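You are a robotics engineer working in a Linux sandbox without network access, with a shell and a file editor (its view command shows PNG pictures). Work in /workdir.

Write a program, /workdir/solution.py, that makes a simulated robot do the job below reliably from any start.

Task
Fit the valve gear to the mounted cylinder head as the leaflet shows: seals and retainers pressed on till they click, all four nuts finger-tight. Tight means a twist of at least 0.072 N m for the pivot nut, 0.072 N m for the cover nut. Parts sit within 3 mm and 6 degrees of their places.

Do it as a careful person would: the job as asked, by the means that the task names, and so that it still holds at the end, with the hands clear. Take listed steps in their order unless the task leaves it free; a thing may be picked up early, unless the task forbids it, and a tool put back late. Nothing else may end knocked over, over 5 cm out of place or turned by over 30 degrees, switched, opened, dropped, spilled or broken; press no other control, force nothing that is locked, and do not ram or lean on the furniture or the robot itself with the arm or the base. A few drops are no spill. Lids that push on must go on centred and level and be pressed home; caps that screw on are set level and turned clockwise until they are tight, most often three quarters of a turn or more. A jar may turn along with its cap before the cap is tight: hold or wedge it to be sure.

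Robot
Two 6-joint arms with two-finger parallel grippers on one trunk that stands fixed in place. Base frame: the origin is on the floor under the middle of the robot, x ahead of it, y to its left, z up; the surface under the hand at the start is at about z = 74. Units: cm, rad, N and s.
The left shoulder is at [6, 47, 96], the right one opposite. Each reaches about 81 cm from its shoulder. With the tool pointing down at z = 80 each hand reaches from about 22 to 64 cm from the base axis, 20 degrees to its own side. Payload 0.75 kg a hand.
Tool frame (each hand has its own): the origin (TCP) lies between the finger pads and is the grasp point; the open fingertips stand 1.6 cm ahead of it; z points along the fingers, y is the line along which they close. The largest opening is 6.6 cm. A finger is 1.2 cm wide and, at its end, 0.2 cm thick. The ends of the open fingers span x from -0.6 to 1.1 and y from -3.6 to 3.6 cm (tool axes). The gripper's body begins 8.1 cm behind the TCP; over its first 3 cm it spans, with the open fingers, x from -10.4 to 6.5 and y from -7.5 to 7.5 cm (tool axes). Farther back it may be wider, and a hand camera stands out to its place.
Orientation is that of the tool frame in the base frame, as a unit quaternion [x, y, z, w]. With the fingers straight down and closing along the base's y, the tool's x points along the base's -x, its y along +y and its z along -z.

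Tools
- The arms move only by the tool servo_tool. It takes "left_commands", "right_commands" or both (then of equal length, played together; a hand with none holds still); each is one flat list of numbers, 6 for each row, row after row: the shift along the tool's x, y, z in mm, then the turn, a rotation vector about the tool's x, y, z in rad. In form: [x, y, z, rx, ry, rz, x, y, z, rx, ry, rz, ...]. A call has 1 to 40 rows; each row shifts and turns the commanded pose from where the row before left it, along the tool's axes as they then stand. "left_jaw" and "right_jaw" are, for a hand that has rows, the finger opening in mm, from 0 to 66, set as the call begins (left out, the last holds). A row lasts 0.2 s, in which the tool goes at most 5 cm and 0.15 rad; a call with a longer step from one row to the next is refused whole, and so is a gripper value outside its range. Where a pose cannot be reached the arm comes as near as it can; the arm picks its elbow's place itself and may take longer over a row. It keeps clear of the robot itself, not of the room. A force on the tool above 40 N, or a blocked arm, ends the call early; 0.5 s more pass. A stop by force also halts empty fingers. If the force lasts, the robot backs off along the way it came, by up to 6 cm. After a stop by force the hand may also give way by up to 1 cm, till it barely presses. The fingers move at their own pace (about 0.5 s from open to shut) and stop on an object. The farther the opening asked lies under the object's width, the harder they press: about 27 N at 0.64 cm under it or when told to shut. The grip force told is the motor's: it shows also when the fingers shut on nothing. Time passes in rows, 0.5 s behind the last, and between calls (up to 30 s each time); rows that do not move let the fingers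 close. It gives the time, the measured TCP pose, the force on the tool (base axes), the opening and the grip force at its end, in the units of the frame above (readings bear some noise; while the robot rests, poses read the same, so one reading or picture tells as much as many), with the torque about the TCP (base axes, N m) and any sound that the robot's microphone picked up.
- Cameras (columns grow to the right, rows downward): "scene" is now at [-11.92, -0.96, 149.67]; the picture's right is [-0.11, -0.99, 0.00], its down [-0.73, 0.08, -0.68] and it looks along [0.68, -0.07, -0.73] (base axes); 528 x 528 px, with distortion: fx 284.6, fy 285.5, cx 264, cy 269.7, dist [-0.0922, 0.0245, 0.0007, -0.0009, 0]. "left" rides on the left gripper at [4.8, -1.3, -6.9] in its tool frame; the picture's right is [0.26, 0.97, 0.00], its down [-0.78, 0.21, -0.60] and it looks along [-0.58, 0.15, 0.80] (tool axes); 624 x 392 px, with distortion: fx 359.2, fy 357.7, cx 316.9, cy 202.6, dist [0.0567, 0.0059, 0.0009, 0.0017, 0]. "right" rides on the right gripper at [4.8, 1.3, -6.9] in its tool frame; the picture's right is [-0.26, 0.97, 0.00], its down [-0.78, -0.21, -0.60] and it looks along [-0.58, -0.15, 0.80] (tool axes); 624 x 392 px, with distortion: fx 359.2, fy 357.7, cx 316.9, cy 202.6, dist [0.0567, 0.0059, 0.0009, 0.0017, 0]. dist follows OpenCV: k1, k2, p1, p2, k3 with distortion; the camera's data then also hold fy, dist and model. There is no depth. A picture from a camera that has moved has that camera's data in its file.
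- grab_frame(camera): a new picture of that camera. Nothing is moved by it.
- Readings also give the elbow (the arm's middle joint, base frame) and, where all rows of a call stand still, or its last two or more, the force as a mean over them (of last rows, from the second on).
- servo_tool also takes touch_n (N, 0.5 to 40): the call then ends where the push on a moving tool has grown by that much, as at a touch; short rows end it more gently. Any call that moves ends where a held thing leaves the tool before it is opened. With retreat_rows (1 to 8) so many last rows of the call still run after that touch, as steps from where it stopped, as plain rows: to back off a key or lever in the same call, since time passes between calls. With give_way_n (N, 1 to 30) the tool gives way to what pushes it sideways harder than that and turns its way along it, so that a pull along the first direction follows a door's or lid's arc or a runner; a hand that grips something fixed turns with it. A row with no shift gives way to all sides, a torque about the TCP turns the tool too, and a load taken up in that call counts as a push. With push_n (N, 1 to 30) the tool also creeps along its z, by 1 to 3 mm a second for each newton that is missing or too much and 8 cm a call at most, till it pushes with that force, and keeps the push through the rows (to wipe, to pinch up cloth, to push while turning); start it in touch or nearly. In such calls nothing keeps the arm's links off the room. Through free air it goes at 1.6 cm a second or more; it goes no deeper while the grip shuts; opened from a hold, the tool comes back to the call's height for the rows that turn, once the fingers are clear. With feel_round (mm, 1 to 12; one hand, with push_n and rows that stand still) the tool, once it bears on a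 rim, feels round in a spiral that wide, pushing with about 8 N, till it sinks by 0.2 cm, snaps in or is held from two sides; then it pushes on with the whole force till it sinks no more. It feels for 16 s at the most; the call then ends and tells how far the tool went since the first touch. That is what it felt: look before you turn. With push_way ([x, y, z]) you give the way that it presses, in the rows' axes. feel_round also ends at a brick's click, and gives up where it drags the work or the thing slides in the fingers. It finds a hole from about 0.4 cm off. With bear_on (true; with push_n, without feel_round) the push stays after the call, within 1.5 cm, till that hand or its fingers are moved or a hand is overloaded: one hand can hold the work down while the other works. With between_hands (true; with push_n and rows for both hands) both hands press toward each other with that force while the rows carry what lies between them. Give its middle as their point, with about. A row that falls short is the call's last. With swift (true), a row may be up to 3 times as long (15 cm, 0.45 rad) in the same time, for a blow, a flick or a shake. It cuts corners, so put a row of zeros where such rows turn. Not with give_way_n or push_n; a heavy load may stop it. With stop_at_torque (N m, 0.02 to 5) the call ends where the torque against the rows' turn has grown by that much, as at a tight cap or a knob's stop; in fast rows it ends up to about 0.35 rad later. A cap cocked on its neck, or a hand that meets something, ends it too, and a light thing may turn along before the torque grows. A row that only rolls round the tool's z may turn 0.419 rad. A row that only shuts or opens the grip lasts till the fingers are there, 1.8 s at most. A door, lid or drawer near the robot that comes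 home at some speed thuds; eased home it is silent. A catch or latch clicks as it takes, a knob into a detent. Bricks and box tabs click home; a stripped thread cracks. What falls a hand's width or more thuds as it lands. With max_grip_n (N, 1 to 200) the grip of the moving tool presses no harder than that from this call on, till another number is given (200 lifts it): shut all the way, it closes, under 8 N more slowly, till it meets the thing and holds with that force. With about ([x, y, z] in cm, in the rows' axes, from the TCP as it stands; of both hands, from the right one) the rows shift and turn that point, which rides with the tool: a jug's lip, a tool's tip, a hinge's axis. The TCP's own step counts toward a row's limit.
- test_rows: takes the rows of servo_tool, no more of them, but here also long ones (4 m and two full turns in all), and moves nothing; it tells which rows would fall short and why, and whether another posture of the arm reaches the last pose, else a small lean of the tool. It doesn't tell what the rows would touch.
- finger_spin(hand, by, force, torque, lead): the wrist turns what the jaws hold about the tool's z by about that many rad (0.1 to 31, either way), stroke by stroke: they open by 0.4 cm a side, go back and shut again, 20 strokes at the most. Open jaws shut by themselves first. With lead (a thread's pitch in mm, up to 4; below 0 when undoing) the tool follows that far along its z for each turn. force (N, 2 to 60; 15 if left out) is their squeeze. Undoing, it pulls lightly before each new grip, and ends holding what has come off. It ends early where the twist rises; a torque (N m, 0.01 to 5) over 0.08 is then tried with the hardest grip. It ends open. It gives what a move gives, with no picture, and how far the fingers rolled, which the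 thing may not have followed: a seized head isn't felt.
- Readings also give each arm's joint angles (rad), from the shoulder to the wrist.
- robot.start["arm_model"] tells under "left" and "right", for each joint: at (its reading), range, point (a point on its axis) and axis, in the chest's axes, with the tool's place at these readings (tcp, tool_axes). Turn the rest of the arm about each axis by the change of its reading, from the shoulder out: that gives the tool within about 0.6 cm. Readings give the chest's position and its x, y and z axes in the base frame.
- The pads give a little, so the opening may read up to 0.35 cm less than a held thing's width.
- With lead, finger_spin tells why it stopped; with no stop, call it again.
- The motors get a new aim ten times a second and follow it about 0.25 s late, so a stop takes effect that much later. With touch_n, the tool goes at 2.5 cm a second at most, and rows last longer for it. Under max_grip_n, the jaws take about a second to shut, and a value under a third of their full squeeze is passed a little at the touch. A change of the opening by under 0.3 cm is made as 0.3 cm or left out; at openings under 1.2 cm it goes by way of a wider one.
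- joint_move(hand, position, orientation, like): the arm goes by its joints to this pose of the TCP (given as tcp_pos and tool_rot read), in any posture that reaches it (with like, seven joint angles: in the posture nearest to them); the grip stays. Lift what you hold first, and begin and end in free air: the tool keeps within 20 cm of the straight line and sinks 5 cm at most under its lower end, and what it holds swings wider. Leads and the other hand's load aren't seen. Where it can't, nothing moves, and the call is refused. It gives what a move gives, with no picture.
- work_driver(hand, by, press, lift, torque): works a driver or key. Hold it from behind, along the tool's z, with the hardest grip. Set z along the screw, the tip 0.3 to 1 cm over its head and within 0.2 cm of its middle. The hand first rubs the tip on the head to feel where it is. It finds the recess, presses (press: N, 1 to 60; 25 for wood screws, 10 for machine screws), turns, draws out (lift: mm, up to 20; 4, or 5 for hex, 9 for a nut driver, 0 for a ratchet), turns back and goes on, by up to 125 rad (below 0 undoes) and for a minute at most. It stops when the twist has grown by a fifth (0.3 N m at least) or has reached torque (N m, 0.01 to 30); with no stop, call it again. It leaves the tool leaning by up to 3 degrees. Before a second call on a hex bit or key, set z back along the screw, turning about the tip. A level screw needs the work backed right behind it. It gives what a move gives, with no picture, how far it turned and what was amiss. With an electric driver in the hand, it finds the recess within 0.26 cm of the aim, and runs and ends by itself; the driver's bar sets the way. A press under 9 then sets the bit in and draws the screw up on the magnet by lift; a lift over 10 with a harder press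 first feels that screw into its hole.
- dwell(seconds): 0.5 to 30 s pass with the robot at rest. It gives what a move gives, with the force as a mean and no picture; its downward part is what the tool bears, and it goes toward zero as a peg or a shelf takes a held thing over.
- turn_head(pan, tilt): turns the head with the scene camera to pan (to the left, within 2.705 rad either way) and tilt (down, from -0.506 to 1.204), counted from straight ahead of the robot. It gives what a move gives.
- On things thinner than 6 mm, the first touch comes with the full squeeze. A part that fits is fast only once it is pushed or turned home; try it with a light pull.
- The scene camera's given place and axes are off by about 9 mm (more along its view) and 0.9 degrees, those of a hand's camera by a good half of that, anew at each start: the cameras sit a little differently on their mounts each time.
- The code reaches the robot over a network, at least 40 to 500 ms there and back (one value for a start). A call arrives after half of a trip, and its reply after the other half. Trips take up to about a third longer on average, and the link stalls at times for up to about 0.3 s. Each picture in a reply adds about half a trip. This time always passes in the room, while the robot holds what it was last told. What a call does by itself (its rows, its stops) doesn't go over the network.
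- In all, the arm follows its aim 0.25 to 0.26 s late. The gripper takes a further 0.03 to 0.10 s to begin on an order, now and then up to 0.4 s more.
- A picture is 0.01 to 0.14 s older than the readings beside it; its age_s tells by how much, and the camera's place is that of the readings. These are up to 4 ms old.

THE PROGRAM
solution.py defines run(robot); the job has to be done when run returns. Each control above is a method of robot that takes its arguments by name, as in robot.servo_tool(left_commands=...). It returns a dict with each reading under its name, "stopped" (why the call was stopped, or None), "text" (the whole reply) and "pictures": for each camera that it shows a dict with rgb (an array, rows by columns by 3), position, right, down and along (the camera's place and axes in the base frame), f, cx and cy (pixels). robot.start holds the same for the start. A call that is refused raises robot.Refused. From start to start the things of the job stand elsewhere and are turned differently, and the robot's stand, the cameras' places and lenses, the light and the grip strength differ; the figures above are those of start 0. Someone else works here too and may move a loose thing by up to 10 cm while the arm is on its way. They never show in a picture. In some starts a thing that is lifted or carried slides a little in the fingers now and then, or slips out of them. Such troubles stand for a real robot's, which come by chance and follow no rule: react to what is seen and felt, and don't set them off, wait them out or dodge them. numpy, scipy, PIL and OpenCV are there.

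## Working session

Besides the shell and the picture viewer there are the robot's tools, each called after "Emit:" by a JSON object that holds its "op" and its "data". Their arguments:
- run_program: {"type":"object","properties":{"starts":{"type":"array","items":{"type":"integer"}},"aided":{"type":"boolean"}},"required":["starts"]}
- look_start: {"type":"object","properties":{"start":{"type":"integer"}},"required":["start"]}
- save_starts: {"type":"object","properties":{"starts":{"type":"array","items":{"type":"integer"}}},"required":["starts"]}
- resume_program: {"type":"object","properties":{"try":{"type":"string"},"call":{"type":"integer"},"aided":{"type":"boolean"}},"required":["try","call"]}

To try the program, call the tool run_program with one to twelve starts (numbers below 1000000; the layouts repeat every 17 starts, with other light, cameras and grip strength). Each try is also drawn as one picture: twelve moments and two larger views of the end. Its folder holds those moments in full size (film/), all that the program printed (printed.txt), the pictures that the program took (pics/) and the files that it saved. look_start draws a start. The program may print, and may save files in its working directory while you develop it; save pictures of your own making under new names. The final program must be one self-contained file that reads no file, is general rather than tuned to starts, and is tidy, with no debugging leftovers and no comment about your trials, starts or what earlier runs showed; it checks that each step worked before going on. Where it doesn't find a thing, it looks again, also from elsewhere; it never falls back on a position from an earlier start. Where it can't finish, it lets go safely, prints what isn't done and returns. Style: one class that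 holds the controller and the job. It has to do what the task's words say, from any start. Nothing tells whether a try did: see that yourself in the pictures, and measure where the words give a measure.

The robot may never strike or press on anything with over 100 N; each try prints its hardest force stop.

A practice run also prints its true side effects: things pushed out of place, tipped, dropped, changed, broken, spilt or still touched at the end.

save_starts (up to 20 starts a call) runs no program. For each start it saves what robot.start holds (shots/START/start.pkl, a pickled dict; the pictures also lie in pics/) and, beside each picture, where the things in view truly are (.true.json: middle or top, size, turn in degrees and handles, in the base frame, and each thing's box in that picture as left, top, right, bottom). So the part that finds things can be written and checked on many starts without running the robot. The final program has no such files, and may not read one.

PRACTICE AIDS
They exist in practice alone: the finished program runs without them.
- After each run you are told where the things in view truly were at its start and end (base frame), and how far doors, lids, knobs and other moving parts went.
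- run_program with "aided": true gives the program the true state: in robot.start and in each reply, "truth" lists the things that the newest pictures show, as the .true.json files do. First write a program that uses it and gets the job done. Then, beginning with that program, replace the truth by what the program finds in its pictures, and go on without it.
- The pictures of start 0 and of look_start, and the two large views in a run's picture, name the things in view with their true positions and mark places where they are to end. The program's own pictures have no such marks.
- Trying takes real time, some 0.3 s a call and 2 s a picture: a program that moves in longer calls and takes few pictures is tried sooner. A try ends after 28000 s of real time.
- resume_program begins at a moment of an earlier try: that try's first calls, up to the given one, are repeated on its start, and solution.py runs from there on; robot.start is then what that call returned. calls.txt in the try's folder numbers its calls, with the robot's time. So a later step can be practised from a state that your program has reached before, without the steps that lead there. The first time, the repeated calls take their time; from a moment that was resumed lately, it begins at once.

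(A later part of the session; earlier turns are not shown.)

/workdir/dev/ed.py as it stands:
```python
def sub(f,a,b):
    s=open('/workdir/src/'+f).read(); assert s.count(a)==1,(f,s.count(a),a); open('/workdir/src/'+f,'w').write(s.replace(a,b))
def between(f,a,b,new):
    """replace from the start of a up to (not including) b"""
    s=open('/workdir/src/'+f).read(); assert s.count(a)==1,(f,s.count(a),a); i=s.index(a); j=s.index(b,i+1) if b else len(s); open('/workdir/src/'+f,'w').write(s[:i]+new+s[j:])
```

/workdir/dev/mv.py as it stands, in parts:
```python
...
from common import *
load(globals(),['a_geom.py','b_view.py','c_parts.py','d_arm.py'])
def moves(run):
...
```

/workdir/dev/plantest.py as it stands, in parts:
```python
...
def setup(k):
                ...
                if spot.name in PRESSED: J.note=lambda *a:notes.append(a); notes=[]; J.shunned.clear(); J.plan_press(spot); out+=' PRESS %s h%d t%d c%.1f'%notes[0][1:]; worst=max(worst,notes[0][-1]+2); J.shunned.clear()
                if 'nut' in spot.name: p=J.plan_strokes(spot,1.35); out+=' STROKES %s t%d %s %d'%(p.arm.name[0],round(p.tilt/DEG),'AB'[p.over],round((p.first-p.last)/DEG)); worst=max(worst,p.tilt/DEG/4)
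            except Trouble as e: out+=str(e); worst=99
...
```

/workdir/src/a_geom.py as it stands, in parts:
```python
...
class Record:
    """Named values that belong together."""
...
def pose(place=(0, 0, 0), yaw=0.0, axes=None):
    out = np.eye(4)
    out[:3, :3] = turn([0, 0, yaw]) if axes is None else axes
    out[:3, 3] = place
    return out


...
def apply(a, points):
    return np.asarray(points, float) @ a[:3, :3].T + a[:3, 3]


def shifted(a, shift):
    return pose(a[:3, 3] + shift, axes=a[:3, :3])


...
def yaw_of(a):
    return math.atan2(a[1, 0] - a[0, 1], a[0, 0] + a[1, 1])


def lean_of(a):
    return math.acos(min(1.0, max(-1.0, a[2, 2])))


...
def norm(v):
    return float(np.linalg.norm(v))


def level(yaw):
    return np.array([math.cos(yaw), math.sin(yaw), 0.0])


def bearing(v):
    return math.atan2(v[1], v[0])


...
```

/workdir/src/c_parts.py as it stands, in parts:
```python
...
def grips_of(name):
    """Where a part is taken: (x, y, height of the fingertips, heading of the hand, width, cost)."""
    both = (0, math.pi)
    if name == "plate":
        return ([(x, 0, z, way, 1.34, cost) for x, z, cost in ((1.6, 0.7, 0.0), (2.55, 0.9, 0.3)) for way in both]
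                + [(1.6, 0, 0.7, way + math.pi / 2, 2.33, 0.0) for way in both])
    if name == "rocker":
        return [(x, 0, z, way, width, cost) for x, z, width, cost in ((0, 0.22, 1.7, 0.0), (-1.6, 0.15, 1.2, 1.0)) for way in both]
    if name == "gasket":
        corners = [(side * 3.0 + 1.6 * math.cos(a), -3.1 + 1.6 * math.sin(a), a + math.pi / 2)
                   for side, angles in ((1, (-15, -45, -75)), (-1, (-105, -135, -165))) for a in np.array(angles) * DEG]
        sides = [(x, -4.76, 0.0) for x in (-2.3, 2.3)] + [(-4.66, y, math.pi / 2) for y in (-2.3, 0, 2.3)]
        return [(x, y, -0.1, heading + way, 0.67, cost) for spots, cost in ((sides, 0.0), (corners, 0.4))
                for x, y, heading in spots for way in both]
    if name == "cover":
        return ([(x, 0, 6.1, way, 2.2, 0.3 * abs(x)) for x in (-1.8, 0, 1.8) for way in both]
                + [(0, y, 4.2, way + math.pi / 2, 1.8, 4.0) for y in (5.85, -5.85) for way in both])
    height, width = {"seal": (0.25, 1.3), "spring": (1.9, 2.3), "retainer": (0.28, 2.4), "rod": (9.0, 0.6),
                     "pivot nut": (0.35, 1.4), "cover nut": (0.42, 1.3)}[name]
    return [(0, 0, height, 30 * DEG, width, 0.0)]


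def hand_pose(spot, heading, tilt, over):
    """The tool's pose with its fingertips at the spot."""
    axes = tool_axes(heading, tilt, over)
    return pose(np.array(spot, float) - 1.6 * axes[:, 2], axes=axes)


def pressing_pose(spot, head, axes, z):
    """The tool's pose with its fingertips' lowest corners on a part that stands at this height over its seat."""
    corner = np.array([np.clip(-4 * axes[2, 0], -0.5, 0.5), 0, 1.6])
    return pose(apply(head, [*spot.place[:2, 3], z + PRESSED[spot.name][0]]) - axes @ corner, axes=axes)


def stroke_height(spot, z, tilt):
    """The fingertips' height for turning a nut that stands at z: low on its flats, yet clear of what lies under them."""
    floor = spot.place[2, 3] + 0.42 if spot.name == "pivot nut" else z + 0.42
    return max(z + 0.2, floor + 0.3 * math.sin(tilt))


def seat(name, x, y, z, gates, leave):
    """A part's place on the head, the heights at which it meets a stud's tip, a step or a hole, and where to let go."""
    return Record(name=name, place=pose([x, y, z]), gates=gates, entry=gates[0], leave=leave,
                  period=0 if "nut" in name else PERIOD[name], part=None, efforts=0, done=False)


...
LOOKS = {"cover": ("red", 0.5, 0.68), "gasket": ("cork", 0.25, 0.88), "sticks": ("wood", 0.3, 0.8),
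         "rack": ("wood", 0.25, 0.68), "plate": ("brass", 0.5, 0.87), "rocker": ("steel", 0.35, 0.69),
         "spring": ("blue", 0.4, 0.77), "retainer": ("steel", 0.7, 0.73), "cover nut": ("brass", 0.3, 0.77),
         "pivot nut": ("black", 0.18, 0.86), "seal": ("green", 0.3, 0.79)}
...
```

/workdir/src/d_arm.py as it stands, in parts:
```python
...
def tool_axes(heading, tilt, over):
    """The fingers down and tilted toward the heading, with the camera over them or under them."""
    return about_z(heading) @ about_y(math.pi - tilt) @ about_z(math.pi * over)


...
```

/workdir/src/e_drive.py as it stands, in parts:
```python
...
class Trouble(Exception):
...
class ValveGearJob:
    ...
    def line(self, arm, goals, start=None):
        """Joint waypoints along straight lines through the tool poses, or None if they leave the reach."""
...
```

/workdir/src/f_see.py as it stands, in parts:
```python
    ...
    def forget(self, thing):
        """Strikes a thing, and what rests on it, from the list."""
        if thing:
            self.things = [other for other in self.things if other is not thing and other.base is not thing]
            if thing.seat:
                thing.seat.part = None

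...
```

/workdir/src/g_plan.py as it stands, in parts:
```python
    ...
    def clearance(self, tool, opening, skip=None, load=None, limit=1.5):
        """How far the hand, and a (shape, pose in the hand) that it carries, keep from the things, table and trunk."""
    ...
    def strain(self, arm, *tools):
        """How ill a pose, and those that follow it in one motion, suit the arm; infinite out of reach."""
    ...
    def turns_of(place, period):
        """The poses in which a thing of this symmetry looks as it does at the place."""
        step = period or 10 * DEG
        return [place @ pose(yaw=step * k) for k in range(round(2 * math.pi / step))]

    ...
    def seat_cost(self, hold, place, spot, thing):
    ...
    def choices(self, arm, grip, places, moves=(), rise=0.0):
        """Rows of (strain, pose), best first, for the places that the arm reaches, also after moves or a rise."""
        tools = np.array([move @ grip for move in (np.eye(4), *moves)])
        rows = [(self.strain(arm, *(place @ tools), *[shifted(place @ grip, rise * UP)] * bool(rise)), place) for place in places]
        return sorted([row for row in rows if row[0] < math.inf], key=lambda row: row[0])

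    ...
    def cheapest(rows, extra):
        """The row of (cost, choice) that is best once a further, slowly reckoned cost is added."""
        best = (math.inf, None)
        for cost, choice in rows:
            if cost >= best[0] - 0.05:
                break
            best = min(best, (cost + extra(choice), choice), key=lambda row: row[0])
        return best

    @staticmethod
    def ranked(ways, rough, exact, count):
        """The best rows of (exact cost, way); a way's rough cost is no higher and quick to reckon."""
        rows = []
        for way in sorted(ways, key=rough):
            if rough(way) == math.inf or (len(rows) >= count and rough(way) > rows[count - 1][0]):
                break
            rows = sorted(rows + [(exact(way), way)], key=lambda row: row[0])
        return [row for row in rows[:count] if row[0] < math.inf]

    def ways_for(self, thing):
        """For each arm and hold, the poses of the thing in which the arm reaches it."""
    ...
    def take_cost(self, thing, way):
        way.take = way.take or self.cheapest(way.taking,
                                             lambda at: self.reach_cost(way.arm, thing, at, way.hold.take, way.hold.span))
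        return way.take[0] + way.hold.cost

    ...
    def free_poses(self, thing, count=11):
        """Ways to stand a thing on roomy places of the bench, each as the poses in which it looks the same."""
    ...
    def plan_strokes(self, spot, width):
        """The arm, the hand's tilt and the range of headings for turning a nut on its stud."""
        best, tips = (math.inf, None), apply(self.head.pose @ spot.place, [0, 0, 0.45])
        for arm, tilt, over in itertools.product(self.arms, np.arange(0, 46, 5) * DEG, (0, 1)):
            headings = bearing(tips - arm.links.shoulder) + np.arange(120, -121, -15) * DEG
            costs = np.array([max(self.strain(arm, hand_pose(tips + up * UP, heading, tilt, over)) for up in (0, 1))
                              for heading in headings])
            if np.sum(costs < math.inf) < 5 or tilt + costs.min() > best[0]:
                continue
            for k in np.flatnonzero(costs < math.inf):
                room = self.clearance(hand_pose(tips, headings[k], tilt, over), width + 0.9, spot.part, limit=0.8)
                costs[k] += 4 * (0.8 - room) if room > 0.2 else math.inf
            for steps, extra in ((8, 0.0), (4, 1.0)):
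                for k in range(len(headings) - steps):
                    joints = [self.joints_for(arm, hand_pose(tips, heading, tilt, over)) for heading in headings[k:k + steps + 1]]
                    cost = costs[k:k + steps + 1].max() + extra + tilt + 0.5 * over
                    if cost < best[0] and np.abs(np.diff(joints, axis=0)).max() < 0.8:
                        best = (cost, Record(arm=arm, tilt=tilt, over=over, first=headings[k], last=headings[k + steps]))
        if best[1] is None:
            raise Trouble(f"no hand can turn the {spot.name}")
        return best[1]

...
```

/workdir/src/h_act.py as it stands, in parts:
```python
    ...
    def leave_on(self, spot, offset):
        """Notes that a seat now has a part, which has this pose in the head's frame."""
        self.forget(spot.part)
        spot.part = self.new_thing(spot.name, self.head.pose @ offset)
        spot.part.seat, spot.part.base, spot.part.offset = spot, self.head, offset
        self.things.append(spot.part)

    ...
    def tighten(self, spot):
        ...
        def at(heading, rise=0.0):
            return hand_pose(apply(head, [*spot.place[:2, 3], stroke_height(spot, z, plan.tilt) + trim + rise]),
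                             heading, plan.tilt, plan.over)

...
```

```bash
cd /workdir; python - <<'E'
import sys; sys.path.insert(0,'dev')
from ed import *
between('c_parts.py','def stroke_height(','def seat(name','''def stroke_pose(spot, head, z, heading, tilt, over):
    """The tool's pose for turning a nut that stands at z: low on its flats, yet clear of what lies under them."""
    floor = spot.place[2, 3] if spot.name == "pivot nut" else z
    return hand_pose(apply(head, [*spot.place[:2, 3], max(z + 0.2, floor + 0.42 + 0.35 * math.sin(tilt))]), heading, tilt, over)


''')
between('c_parts.py','def hand_pose(','def pressing_pose','''def hand_pose(spot, heading, tilt, over):
    """The tool's pose with its fingertips at the spot; tilted, they reach a little beyond it."""
    axes = tool_axes(heading, tilt, over)
    return pose(spot + 0.45 * math.sin(tilt) * level(heading) - 1.6 * axes[:, 2], axes=axes)


''')
sub('c_parts.py','''        return ([(x, 0, z, way, 1.34, cost) for x, z, cost in ((1.6, 0.7, 0.0), (2.55, 0.9, 0.3)) for way in both]
                + [(1.6, 0, 0.7, way + math.pi / 2, 2.33, 0.0) for way in both])''','''        along = [(1.6, 0.7, 0, 0.0), (1.6, 0.7, math.pi, 0.0), (2.45, 0.9, 0, 0.3), (2.55, 1.2, 0, 1.0)]
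        across = [(0.0, 0.7, 0.0), (0.3, 1.15, 1.0)]
        return ([(x, 0, z, way, 1.34, cost) for x, z, way, cost in along]
                + [(1.6, y * side, z, side * math.pi / 2, 2.33, cost) for y, z, cost in across for side in (1, -1)])''')
sub('h_act.py','''            return hand_pose(apply(head, [*spot.place[:2, 3], stroke_height(spot, z, plan.tilt) + trim + rise]),
                             heading, plan.tilt, plan.over)''','''            return shifted(stroke_pose(spot, head, z, heading, plan.tilt, plan.over), (trim + rise) * UP)''')
between('g_plan.py','        best, tips = (math.inf, None), apply(self.head.pose @ spot.place','        if best[1] is None:\n            raise Trouble(f"no hand can turn','''        best = (math.inf, None)
        for arm, tilt, over in itertools.product(self.arms, np.arange(0, 51, 5) * DEG, (0, 1)):
            headings = bearing(self.head.pose[:3, 3] - arm.links.shoulder) + np.arange(120, -121, -10) * DEG
            tools = [stroke_pose(spot, self.head.pose, spot.place[2, 3], heading, tilt, over) for heading in headings]
            costs = np.array([max(self.strain(arm, shifted(tool, up * UP)) for up in (0, 1)) for tool in tools])
            if np.sum(costs < math.inf) < 7 or tilt + costs.min() > best[0]:
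                continue
            for k in np.flatnonzero(costs < math.inf):
                room = self.clearance(tools[k], width + 0.9, spot.part, limit=0.5)
                costs[k] += 8 * (0.5 - room) if room > 0 else math.inf
            for steps, extra in ((12, 0.0), (6, 1.0)):
                for k in range(len(headings) - steps):
                    cost = costs[k:k + steps + 1].max() + extra + tilt + 0.5 * over
                    if cost < best[0] and self.line(arm, tools[k:k + steps + 1], tools[k]):
                        best = (cost, Record(arm=arm, tilt=tilt, over=over, first=headings[k], last=headings[k + steps]))
''')
E
sed -i 's/worst=max(worst,p.tilt\/DEG\/4)/worst=max(worst,p.tilt\/DEG\/8)/' dev/plantest.py; cat dev/plandbg4.py
export OMP_NUM_THREADS=1; (python dev/plantest.py 0 1 2 3 4 5 6 7 8 > /tmp/p1.txt 2>&1 &) ; timeout 570 python dev/plantest.py 9 10 11 12 13 14 15 16 > /tmp/p2.txt 2>&1; sleep 5; cat /tmp/p1.txt /tmp/p2.txt | grep -v total | cut -c1-170
```

```text
src=open('/workdir/dev/plantest.py').read().split("if __name__")[0]; exec(src)
for a in sys.argv[1:]:
    k,name,x=a.split(':'); name=name.replace('_',' '); J=setup(int(k))
    thing=min([t for t in J.things if t.name==name],key=lambda t:abs(t.pose[0,3]-J.head.pose[0,3]-float(x)))
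    for spot in J.seats:
        if spot.name==name: break
        c=[t for t in J.things if t.name==spot.name and t.seat is None]
        if c: J.forget(c[0])
        J.leave_on(spot,spot.place)
    ways=J.ways_for(thing); tk=J.takers(thing,ways,14)
    print(a,'reach',sum(w.rough_take<99 for w in ways),'takers',[(round(c,1),w.arm.name[0],np.round(w.hold.kind,1).tolist(),round(w.hold.span,1)) for c,w in tk[:4]])
    ends=J.turns_of(J.head.pose@spot.place,spot.period); rows=[]
    for w in ways:
        if w.hold.span>w.hold.width: continue
        for c,at in J.choices(w.arm,w.hold.place,ends,[],spot.entry+1.3-spot.place[2,3]): rows.append((round(J.depth_for(at,w.hold.place,w.hold.width,spot,thing)[0],2),round(c,1),w.arm.name[0],np.round(w.hold.kind,1).tolist()))
    print('   fit',sorted(rows)[:4]); fp=J.free_poses(thing); print('   free',{tuple(t[0][:2,3].round()) for t in fp})
== layout 0 [45. -3.] 17 parts
== layout 1 [50. 22.] 17 parts
  rocker     1.0s [11.1 -1.1]  NONE yaw 68
  gasket    14.0s [  3.8 -17.6]  NONE yaw 0
== layout 2 [55.  2.] 17 parts
  plate      5.9s [-12.1 -33.3]  [r t0 B c11.7 at[1.6 0. ] h-168>-75 STAGE] [l t40 A c9.2 at[2.8 0. ] h-75>0 drop 2.4]
  pivot nut  0.7s [-20.9  20.8]  [l t25 A c2.3 at[0.2 0.1] h97>-10 drop 0.8] STROKES r t45 A 60
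  pivot nut  2.3s [ 0.4 12.8]  [l t35 A c4.7 at[0.2 0.1] h-23>-10 drop 0.8] STROKES l t40 A 60
  cover nut  0.9s [-19.   13.6]  [l t20 A c1.7 at[0.1 0.1] h93>-10 drop 0.7] STROKES l t40 A 120
== layout 3 [55.  7.] 17 parts
  gasket     1.3s [  2.9 -15.9]  [r t45 B c7.5 at[ 4.5 -3.8] h77>75 drop 2.3]
  cover nut  7.1s [-14.1   4.9]  NONE yaw -40 STROKES l t35 A 60
== layout 4 [50.  7.] 19 parts
  retainer   1.8s [11.4 -2.2]  NONE yaw -111 PRESS left h345 t10 c0.4
== layout 5 [45. -8.] 17 parts
  cover      4.3s [ 6.  29.9]  [l t0 A c8.2 at[0. 0.] h-172>-60 STAGE] [l t30 A c5.7 at[-0.   5.6] h-150>-90 drop 0.2]
== layout 6 [50. 22.] 16 parts
== layout 7 [50. -8.] 17 parts
  pivot nut  1.6s [ 9.4 -1.3]  NONE yaw 134 STROKES r t20 A 120
== layout 8 [50.  2.] 17 parts
  rocker     0.5s [ 9.  -3.1]  NONE yaw 71
  gasket     6.1s [  3.7 -16.7]  [r t30 B c5.6 at[ 4.6 -3.3] h68>75 drop 2.0]
== layout 9 [55. -3.] 17 parts
  plate      3.0s [ -7.8 -35.2]  [r t40 A c8.3 at[2.8 0. ] h97>0 drop 2.4]
  gasket    27.7s [  3.6 -17.8]  [r t20 B c13.5 at[-4.7  2.1] h85>-135 STAGE] [r t15 B c5.7 at[-2.2 -4.8] h135>0 drop 1.6]
  cover nut  6.3s [-16.   16.5]  NONE yaw 66 STROKES l t30 A 60
== layout 10 [55. -8.] 17 parts
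  cover      3.3s [ 9.4 23.8]  [l t40 B skew c8.6 at[1.5 0. ] h-97>-135 STAGE] [r t30 B c1.0 at[0.2 0. ] h45>0 drop 0.2]
  cover nut  5.3s [-13.9  30.2]  NONE yaw -3 STROKES r t35 A 60
== layout 11 [45.  2.] 16 parts
== layout 12 [45.  2.] 17 parts
== layout 13 [50.  7.] 16 parts
  gasket    42.3s [  3.5 -19.4]  [r t15 B c9.5 at[-4.7  2.2] h88>-105 STAGE] [l t0 A c3.0 at[-4.7  0. ] h75>90 drop 0.7]
== layout 14 [ 50. -18.] 17 parts
  seal       1.1s [12.2 15. ]  NONE yaw -117 PRESS right h165 t0 c0.3
  rocker     4.8s [-0.8 -8.6]  NONE yaw -6
  pivot nut  3.0s [7.9 3.9]  NONE yaw -75 STROKES r t0 A 120
  cover nut  2.0s [ 8.7 11.1]  NONE yaw -1 STROKES r t0 A 120
== layout 15 [50. 22.] 16 parts
  cover nut  2.8s [10.  -7.8]  NONE yaw 25 STROKES l t0 A 120
== layout 16 [55. -3.] 16 parts
  seal       5.8s [-6.7 -4.8]  NONE yaw 0 PRESS right h45 t25 c1.1
  plate      3.4s [-18.5 -14.6]  [r t40 A c8.3 at[2.8 0. ] h-30>0 drop 2.4]
  cover nut  6.8s [-11.  -17.8]  NONE yaw -101 STROKES l t30 A 60
```

```bash
cd /workdir; python - <<'E'
import sys; sys.path.insert(0,'dev')
from ed import *
between('c_parts.py','def hand_pose(','def pressing_pose','''def hand_pose(spot, heading, tilt, over):
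    """The tool's pose with its fingertips at the spot."""
    axes = tool_axes(heading, tilt, over)
    return pose(np.array(spot, float) - 1.6 * axes[:, 2], axes=axes)


''')
sub('c_parts.py','''    return hand_pose(apply(head, [*spot.place[:2, 3], max(z + 0.2, floor + 0.42 + 0.35 * math.sin(tilt))]), heading, tilt, over)''','''    middle = apply(head, [*spot.place[:2, 3], max(z + 0.2, floor + 0.42 + 0.35 * math.sin(tilt))])
    return hand_pose(middle + 0.4 * math.sin(tilt) * level(heading), heading, tilt, over)''')
sub('c_parts.py','''(2.45, 0.9, 0, 0.3), (2.55, 1.2, 0, 1.0)]''','''(2.55, 0.9, 0, 0.3), (2.85, 1.2, 0, 1.0)]''')
sub('c_parts.py','''(0.3, 1.15, 1.0)]''','''(0.55, 1.15, 1.0)]''')
E
cat > dev/plandbg6.py <<'E'
exec(open('/workdir/dev/plantest.py').read().split("if __name__")[0])
for k in map(int,sys.argv[1:]):
    J=setup(k); thing=next(t for t in J.things if t.name=='gasket')
    for spot in J.seats:
        if spot.name=='gasket': break
        c=[t for t in J.things if t.name==spot.name and t.seat is None]
        if c: J.forget(c[0])
        J.leave_on(spot,spot.place)
    print('==',k,J.head.pose[:2,3],(thing.pose[:3,3]-J.head.pose[:3,3]).round(1),round(yaw_of(thing.pose)/DEG),[(t.name,(t.pose-thing.pose)[:2,3].round(0)) for t in J.things if not t.seat and t.name in LOOKS and norm((t.pose-thing.pose)[:2,3])<14 and t is not thing])
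    ways=J.ways_for(thing); ends=J.turns_of(J.head.pose@spot.place,spot.period); T={}; F={}
    for w in ways:
        key=(w.arm.name[0],*np.round(w.hold.kind[:2],1),round(w.hold.kind[2]/DEG)%360); tilt=round(180-lean_of(w.hold.place)/DEG)
        if tilt%10: continue
        c=J.take_cost(thing,w)
        if c<99: T.setdefault(key,[]).append('%d%s:%.0f'%(tilt,'AB'[w.hold.kind[3]],c))
        rows=J.choices(w.arm,w.hold.place,ends,[],spot.entry+1.3-spot.place[2,3])
        c=min([s+J.seat_cost(w.hold,at,spot,thing) for s,at in rows],default=math.inf)
        if c<99: F.setdefault(key,[]).append('%d%s:%.0f'%(tilt,'AB'[w.hold.kind[3]],c))
    for key in sorted({*T,*F}): print('  ',key[0],*map(float,key[1:]),'TAKE',*T.get(key,[]),'| FIT',*[x for x in F.get(key,[]) if 'B' in x or x[0]=='0'])
    print('   free',{tuple(map(float,(t[0][:2,3]-J.head.pose[:2,3]).round())) for t in J.free_poses(thing)})
E
OMP_NUM_THREADS=1 python dev/plandbg6.py 1 9 | cut -c1-150
```

```text
== 1 [50. 22.] [  3.8 -17.6   0.5] 0 [('sticks', array([-1., -1.]))]
   l -4.7 -2.3 90.0 TAKE | FIT 0A:2 0B:2 10B:2 20B:2 30B:2 40B:2 50B:2
   l -4.7 -2.3 270.0 TAKE | FIT 0A:2 0B:2 10B:2 20B:2 30B:2 40B:2 50B:3
   l -4.7 0.0 90.0 TAKE | FIT 0A:1 0B:1 10B:2 20B:2 30B:2 40B:2 50B:3
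   l -4.7 0.0 270.0 TAKE | FIT 0A:1 0B:1 10B:2 20B:2 30B:2 40B:3 50B:3
   l -4.7 2.3 90.0 TAKE | FIT 0A:2 0B:2 10B:2 20B:2 30B:2 40B:2 50B:2
   l -4.7 2.3 270.0 TAKE | FIT 0A:2 0B:2 10B:2 20B:2 30B:2 40B:2 50B:2
   l -4.5 -3.5 105.0 TAKE | FIT 0A:2 0B:2 10B:2 20B:2 30B:2 40B:2 50B:2
   l -4.5 -3.5 285.0 TAKE | FIT 0A:2 0B:2 10B:2 20B:2 30B:2 40B:2 50B:2
   l -4.1 -4.2 135.0 TAKE | FIT 0A:2 0B:1 10B:1 20B:3 30B:4 40B:5
   l -4.1 -4.2 315.0 TAKE | FIT 0A:1 0B:2 10B:2 20B:2 30B:2
   l -3.4 -4.6 165.0 TAKE | FIT 0A:1 0B:1 10B:1 20B:2 30B:2
   l -3.4 -4.6 345.0 TAKE | FIT 0A:1 0B:1 10B:1 20B:1 30B:2 40B:2 50B:2
   l -2.3 -4.8 0.0 TAKE | FIT 0A:2 0B:2 10B:1 20B:2 30B:2 40B:2 50B:1
   l -2.3 -4.8 180.0 TAKE | FIT 0A:2 0B:2 10B:3 20B:4
   l 2.3 -4.8 0.0 TAKE | FIT 0A:2 0B:2 10B:3 20B:4
   l 2.3 -4.8 180.0 TAKE | FIT 0A:2 0B:2 10B:2 20B:2 30B:2 40B:2 50B:1
   l 3.4 -4.6 15.0 TAKE | FIT 0A:1 0B:1 10B:2 20B:2 30B:2 40B:2 50B:2
   l 3.4 -4.6 195.0 TAKE | FIT 0A:1 0B:1 10B:1 20B:1 30B:1 40B:1 50B:1
   l 4.1 -4.2 45.0 TAKE | FIT 0A:1 0B:1 10B:1 20B:3 30B:3 40B:4
   l 4.1 -4.2 225.0 TAKE | FIT 0A:1 0B:1 10B:1 20B:1 30B:1 40B:1 50B:1
   l 4.5 -3.5 75.0 TAKE | FIT 0A:2 0B:2 10B:2 20B:2 30B:2 40B:2 50B:2
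   l 4.5 -3.5 255.0 TAKE | FIT 0A:2 0B:2 10B:2 20B:2 30B:2 40B:2 50B:2
   free {(-16.0, -23.0), (-16.0, 11.0), (-6.0, -31.0), (-16.0, -1.0), (-7.0, -27.0), (-15.0, 3.0), (-16.0, 7.0), (-9.0, -23.0), (-12.0, -27.0), (-15.0
== 9 [55. -3.] [  3.6 -17.8   0.5] -5 [('sticks', array([-1., -1.]))]
   l -4.7 -2.3 270.0 TAKE | FIT 40B:3 50B:3
   l -4.7 0.0 270.0 TAKE | FIT 40B:2 50B:3
   l -4.7 2.3 270.0 TAKE | FIT 30B:2 40B:2 50B:2
   l -4.5 -3.5 105.0 TAKE | FIT 50B:2
   l -4.5 -3.5 285.0 TAKE | FIT 40B:2 50B:2
   l -4.1 -4.2 135.0 TAKE | FIT
   l -4.1 -4.2 315.0 TAKE | FIT 40B:2 50B:2
   l -3.4 -4.6 165.0 TAKE | FIT 40B:2 50B:2
   l -3.4 -4.6 345.0 TAKE | FIT 50B:1
   l 2.3 -4.8 180.0 TAKE | FIT 30B:2 40B:2 50B:1
   l 3.4 -4.6 195.0 TAKE | FIT 40B:2 50B:1
   l 4.5 -3.5 75.0 TAKE | FIT 40B:2 50B:2
   r -4.7 -2.3 90.0 TAKE | FIT 20B:2 30B:2 40B:2 50B:2
   r -4.7 -2.3 270.0 TAKE 40A:2 40B:2 | FIT
   r -4.7 0.0 90.0 TAKE | FIT 20B:2 30B:2 40B:3 50B:3
   r -4.7 0.0 270.0 TAKE 30A:1 30B:1 40A:2 40B:2 | FIT
   r -4.7 2.3 90.0 TAKE | FIT 30B:2 40B:2 50B:3
   r -4.7 2.3 270.0 TAKE 20A:1 20B:1 30A:2 30B:2 40A:3 40B:3 | FIT 50B:3
   r -4.5 -3.5 105.0 TAKE | FIT 20B:2 30B:2 40B:2 50B:2
   r -3.4 -4.6 345.0 TAKE | FIT 20B:1 30B:1 40B:1 50B:1
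   r -2.3 -4.8 0.0 TAKE | FIT 20B:2 30B:2 40B:2 50B:1
   r 2.3 -4.8 180.0 TAKE | FIT 40B:3 50B:1
   r 3.4 -4.6 15.0 TAKE | FIT 30B:2 40B:2 50B:3
   r 3.4 -4.6 195.0 TAKE | FIT 30B:2 40B:1 50B:1
   r 4.1 -4.2 45.0 TAKE | FIT 30B:4 40B:4
   r 4.1 -4.2 225.0 TAKE | FIT
   r 4.5 -3.5 75.0 TAKE | FIT 40B:2 50B:2
   r 4.5 -3.5 255.0 TAKE | FIT 30B:2 40B:2 50B:2
   free {(-12.0, -25.0), (-15.0, 7.0), (-10.0, -19.0), (-15.0, -29.0), (-15.0, -13.0), (-16.0, -9.0), (-16.0, -3.0), (-16.0, -25.0), (-16.0, 3.0), (-1
```

```bash
cd /workdir; ls; wc -l src/*.py dev/*.py; ls runs | tail -5
```

```text
dev
pics
runs
shots
solution.py
src
start0
   192 src/a_geom.py
   199 src/b_view.py
   198 src/c_parts.py
    87 src/d_arm.py
   230 src/e_drive.py
   141 src/f_see.py
   305 src/g_plan.py
   353 src/h_act.py
   242 src/i_find.py
    91 src/j_job.py
    18 dev/an1.py
    18 dev/an_fric.py
    21 dev/an_fric2.py
    15 dev/an_fric3.py
    19 dev/an_fric4.py
    11 dev/an_ik.py
    25 dev/an_ik2.py
    15 dev/an_ik3.py
    39 dev/ba0.py
    28 dev/body.py
    24 dev/col1.py
    24 dev/common.py
    13 dev/data.py
    17 dev/det1.py
     8 dev/det2.py
    10 dev/det3.py
   100 dev/devjob.py
     5 dev/ed.py
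    12 dev/err1.py
    41 dev/err2.py
    20 dev/exp1.py
    32 dev/exp2.py
    29 dev/exp3.py
    20 dev/exp4.py
    30 dev/exp5.py
     4 dev/exp6.py
    17 dev/exp7.py
    19 dev/exp8.py
    20 dev/exp_drift.py
    32 dev/exp_fric.py
    16 dev/exp_ik.py
    31 dev/exp_press.py
    13 dev/fh.py
    42 dev/fingfit.py
    17 dev/fl.py
    10 dev/gripview.py
     8 dev/gv2.py
    42 dev/headfit.py
     9 dev/headfit2.py
    19 dev/k1.py
    16 dev/k2.py
    25 dev/kin.py
     8 dev/lagshow.py
    47 dev/lib0.py
    13 dev/mont.py
    14 dev/ms.py
    12 dev/mt1.py
     8 dev/mt2.py
    14 dev/mv.py
    24 dev/mvplot.py
    10 dev/mvreg.py
    55 dev/partfit.py
    36 dev/pfit.py
    27 dev/plandbg.py
    17 dev/plandbg2.py
    16 dev/plandbg3.py
    16 dev/plandbg4.py
    11 dev/plandbg5.py
    20 dev/plandbg6.py
    43 dev/plantest.py
    28 dev/probe_finger.py
    13 dev/smoke.py
    11 dev/st1.py
  3415 total
023_start29
023_start30
024_start23
025_start29
026_start29
```

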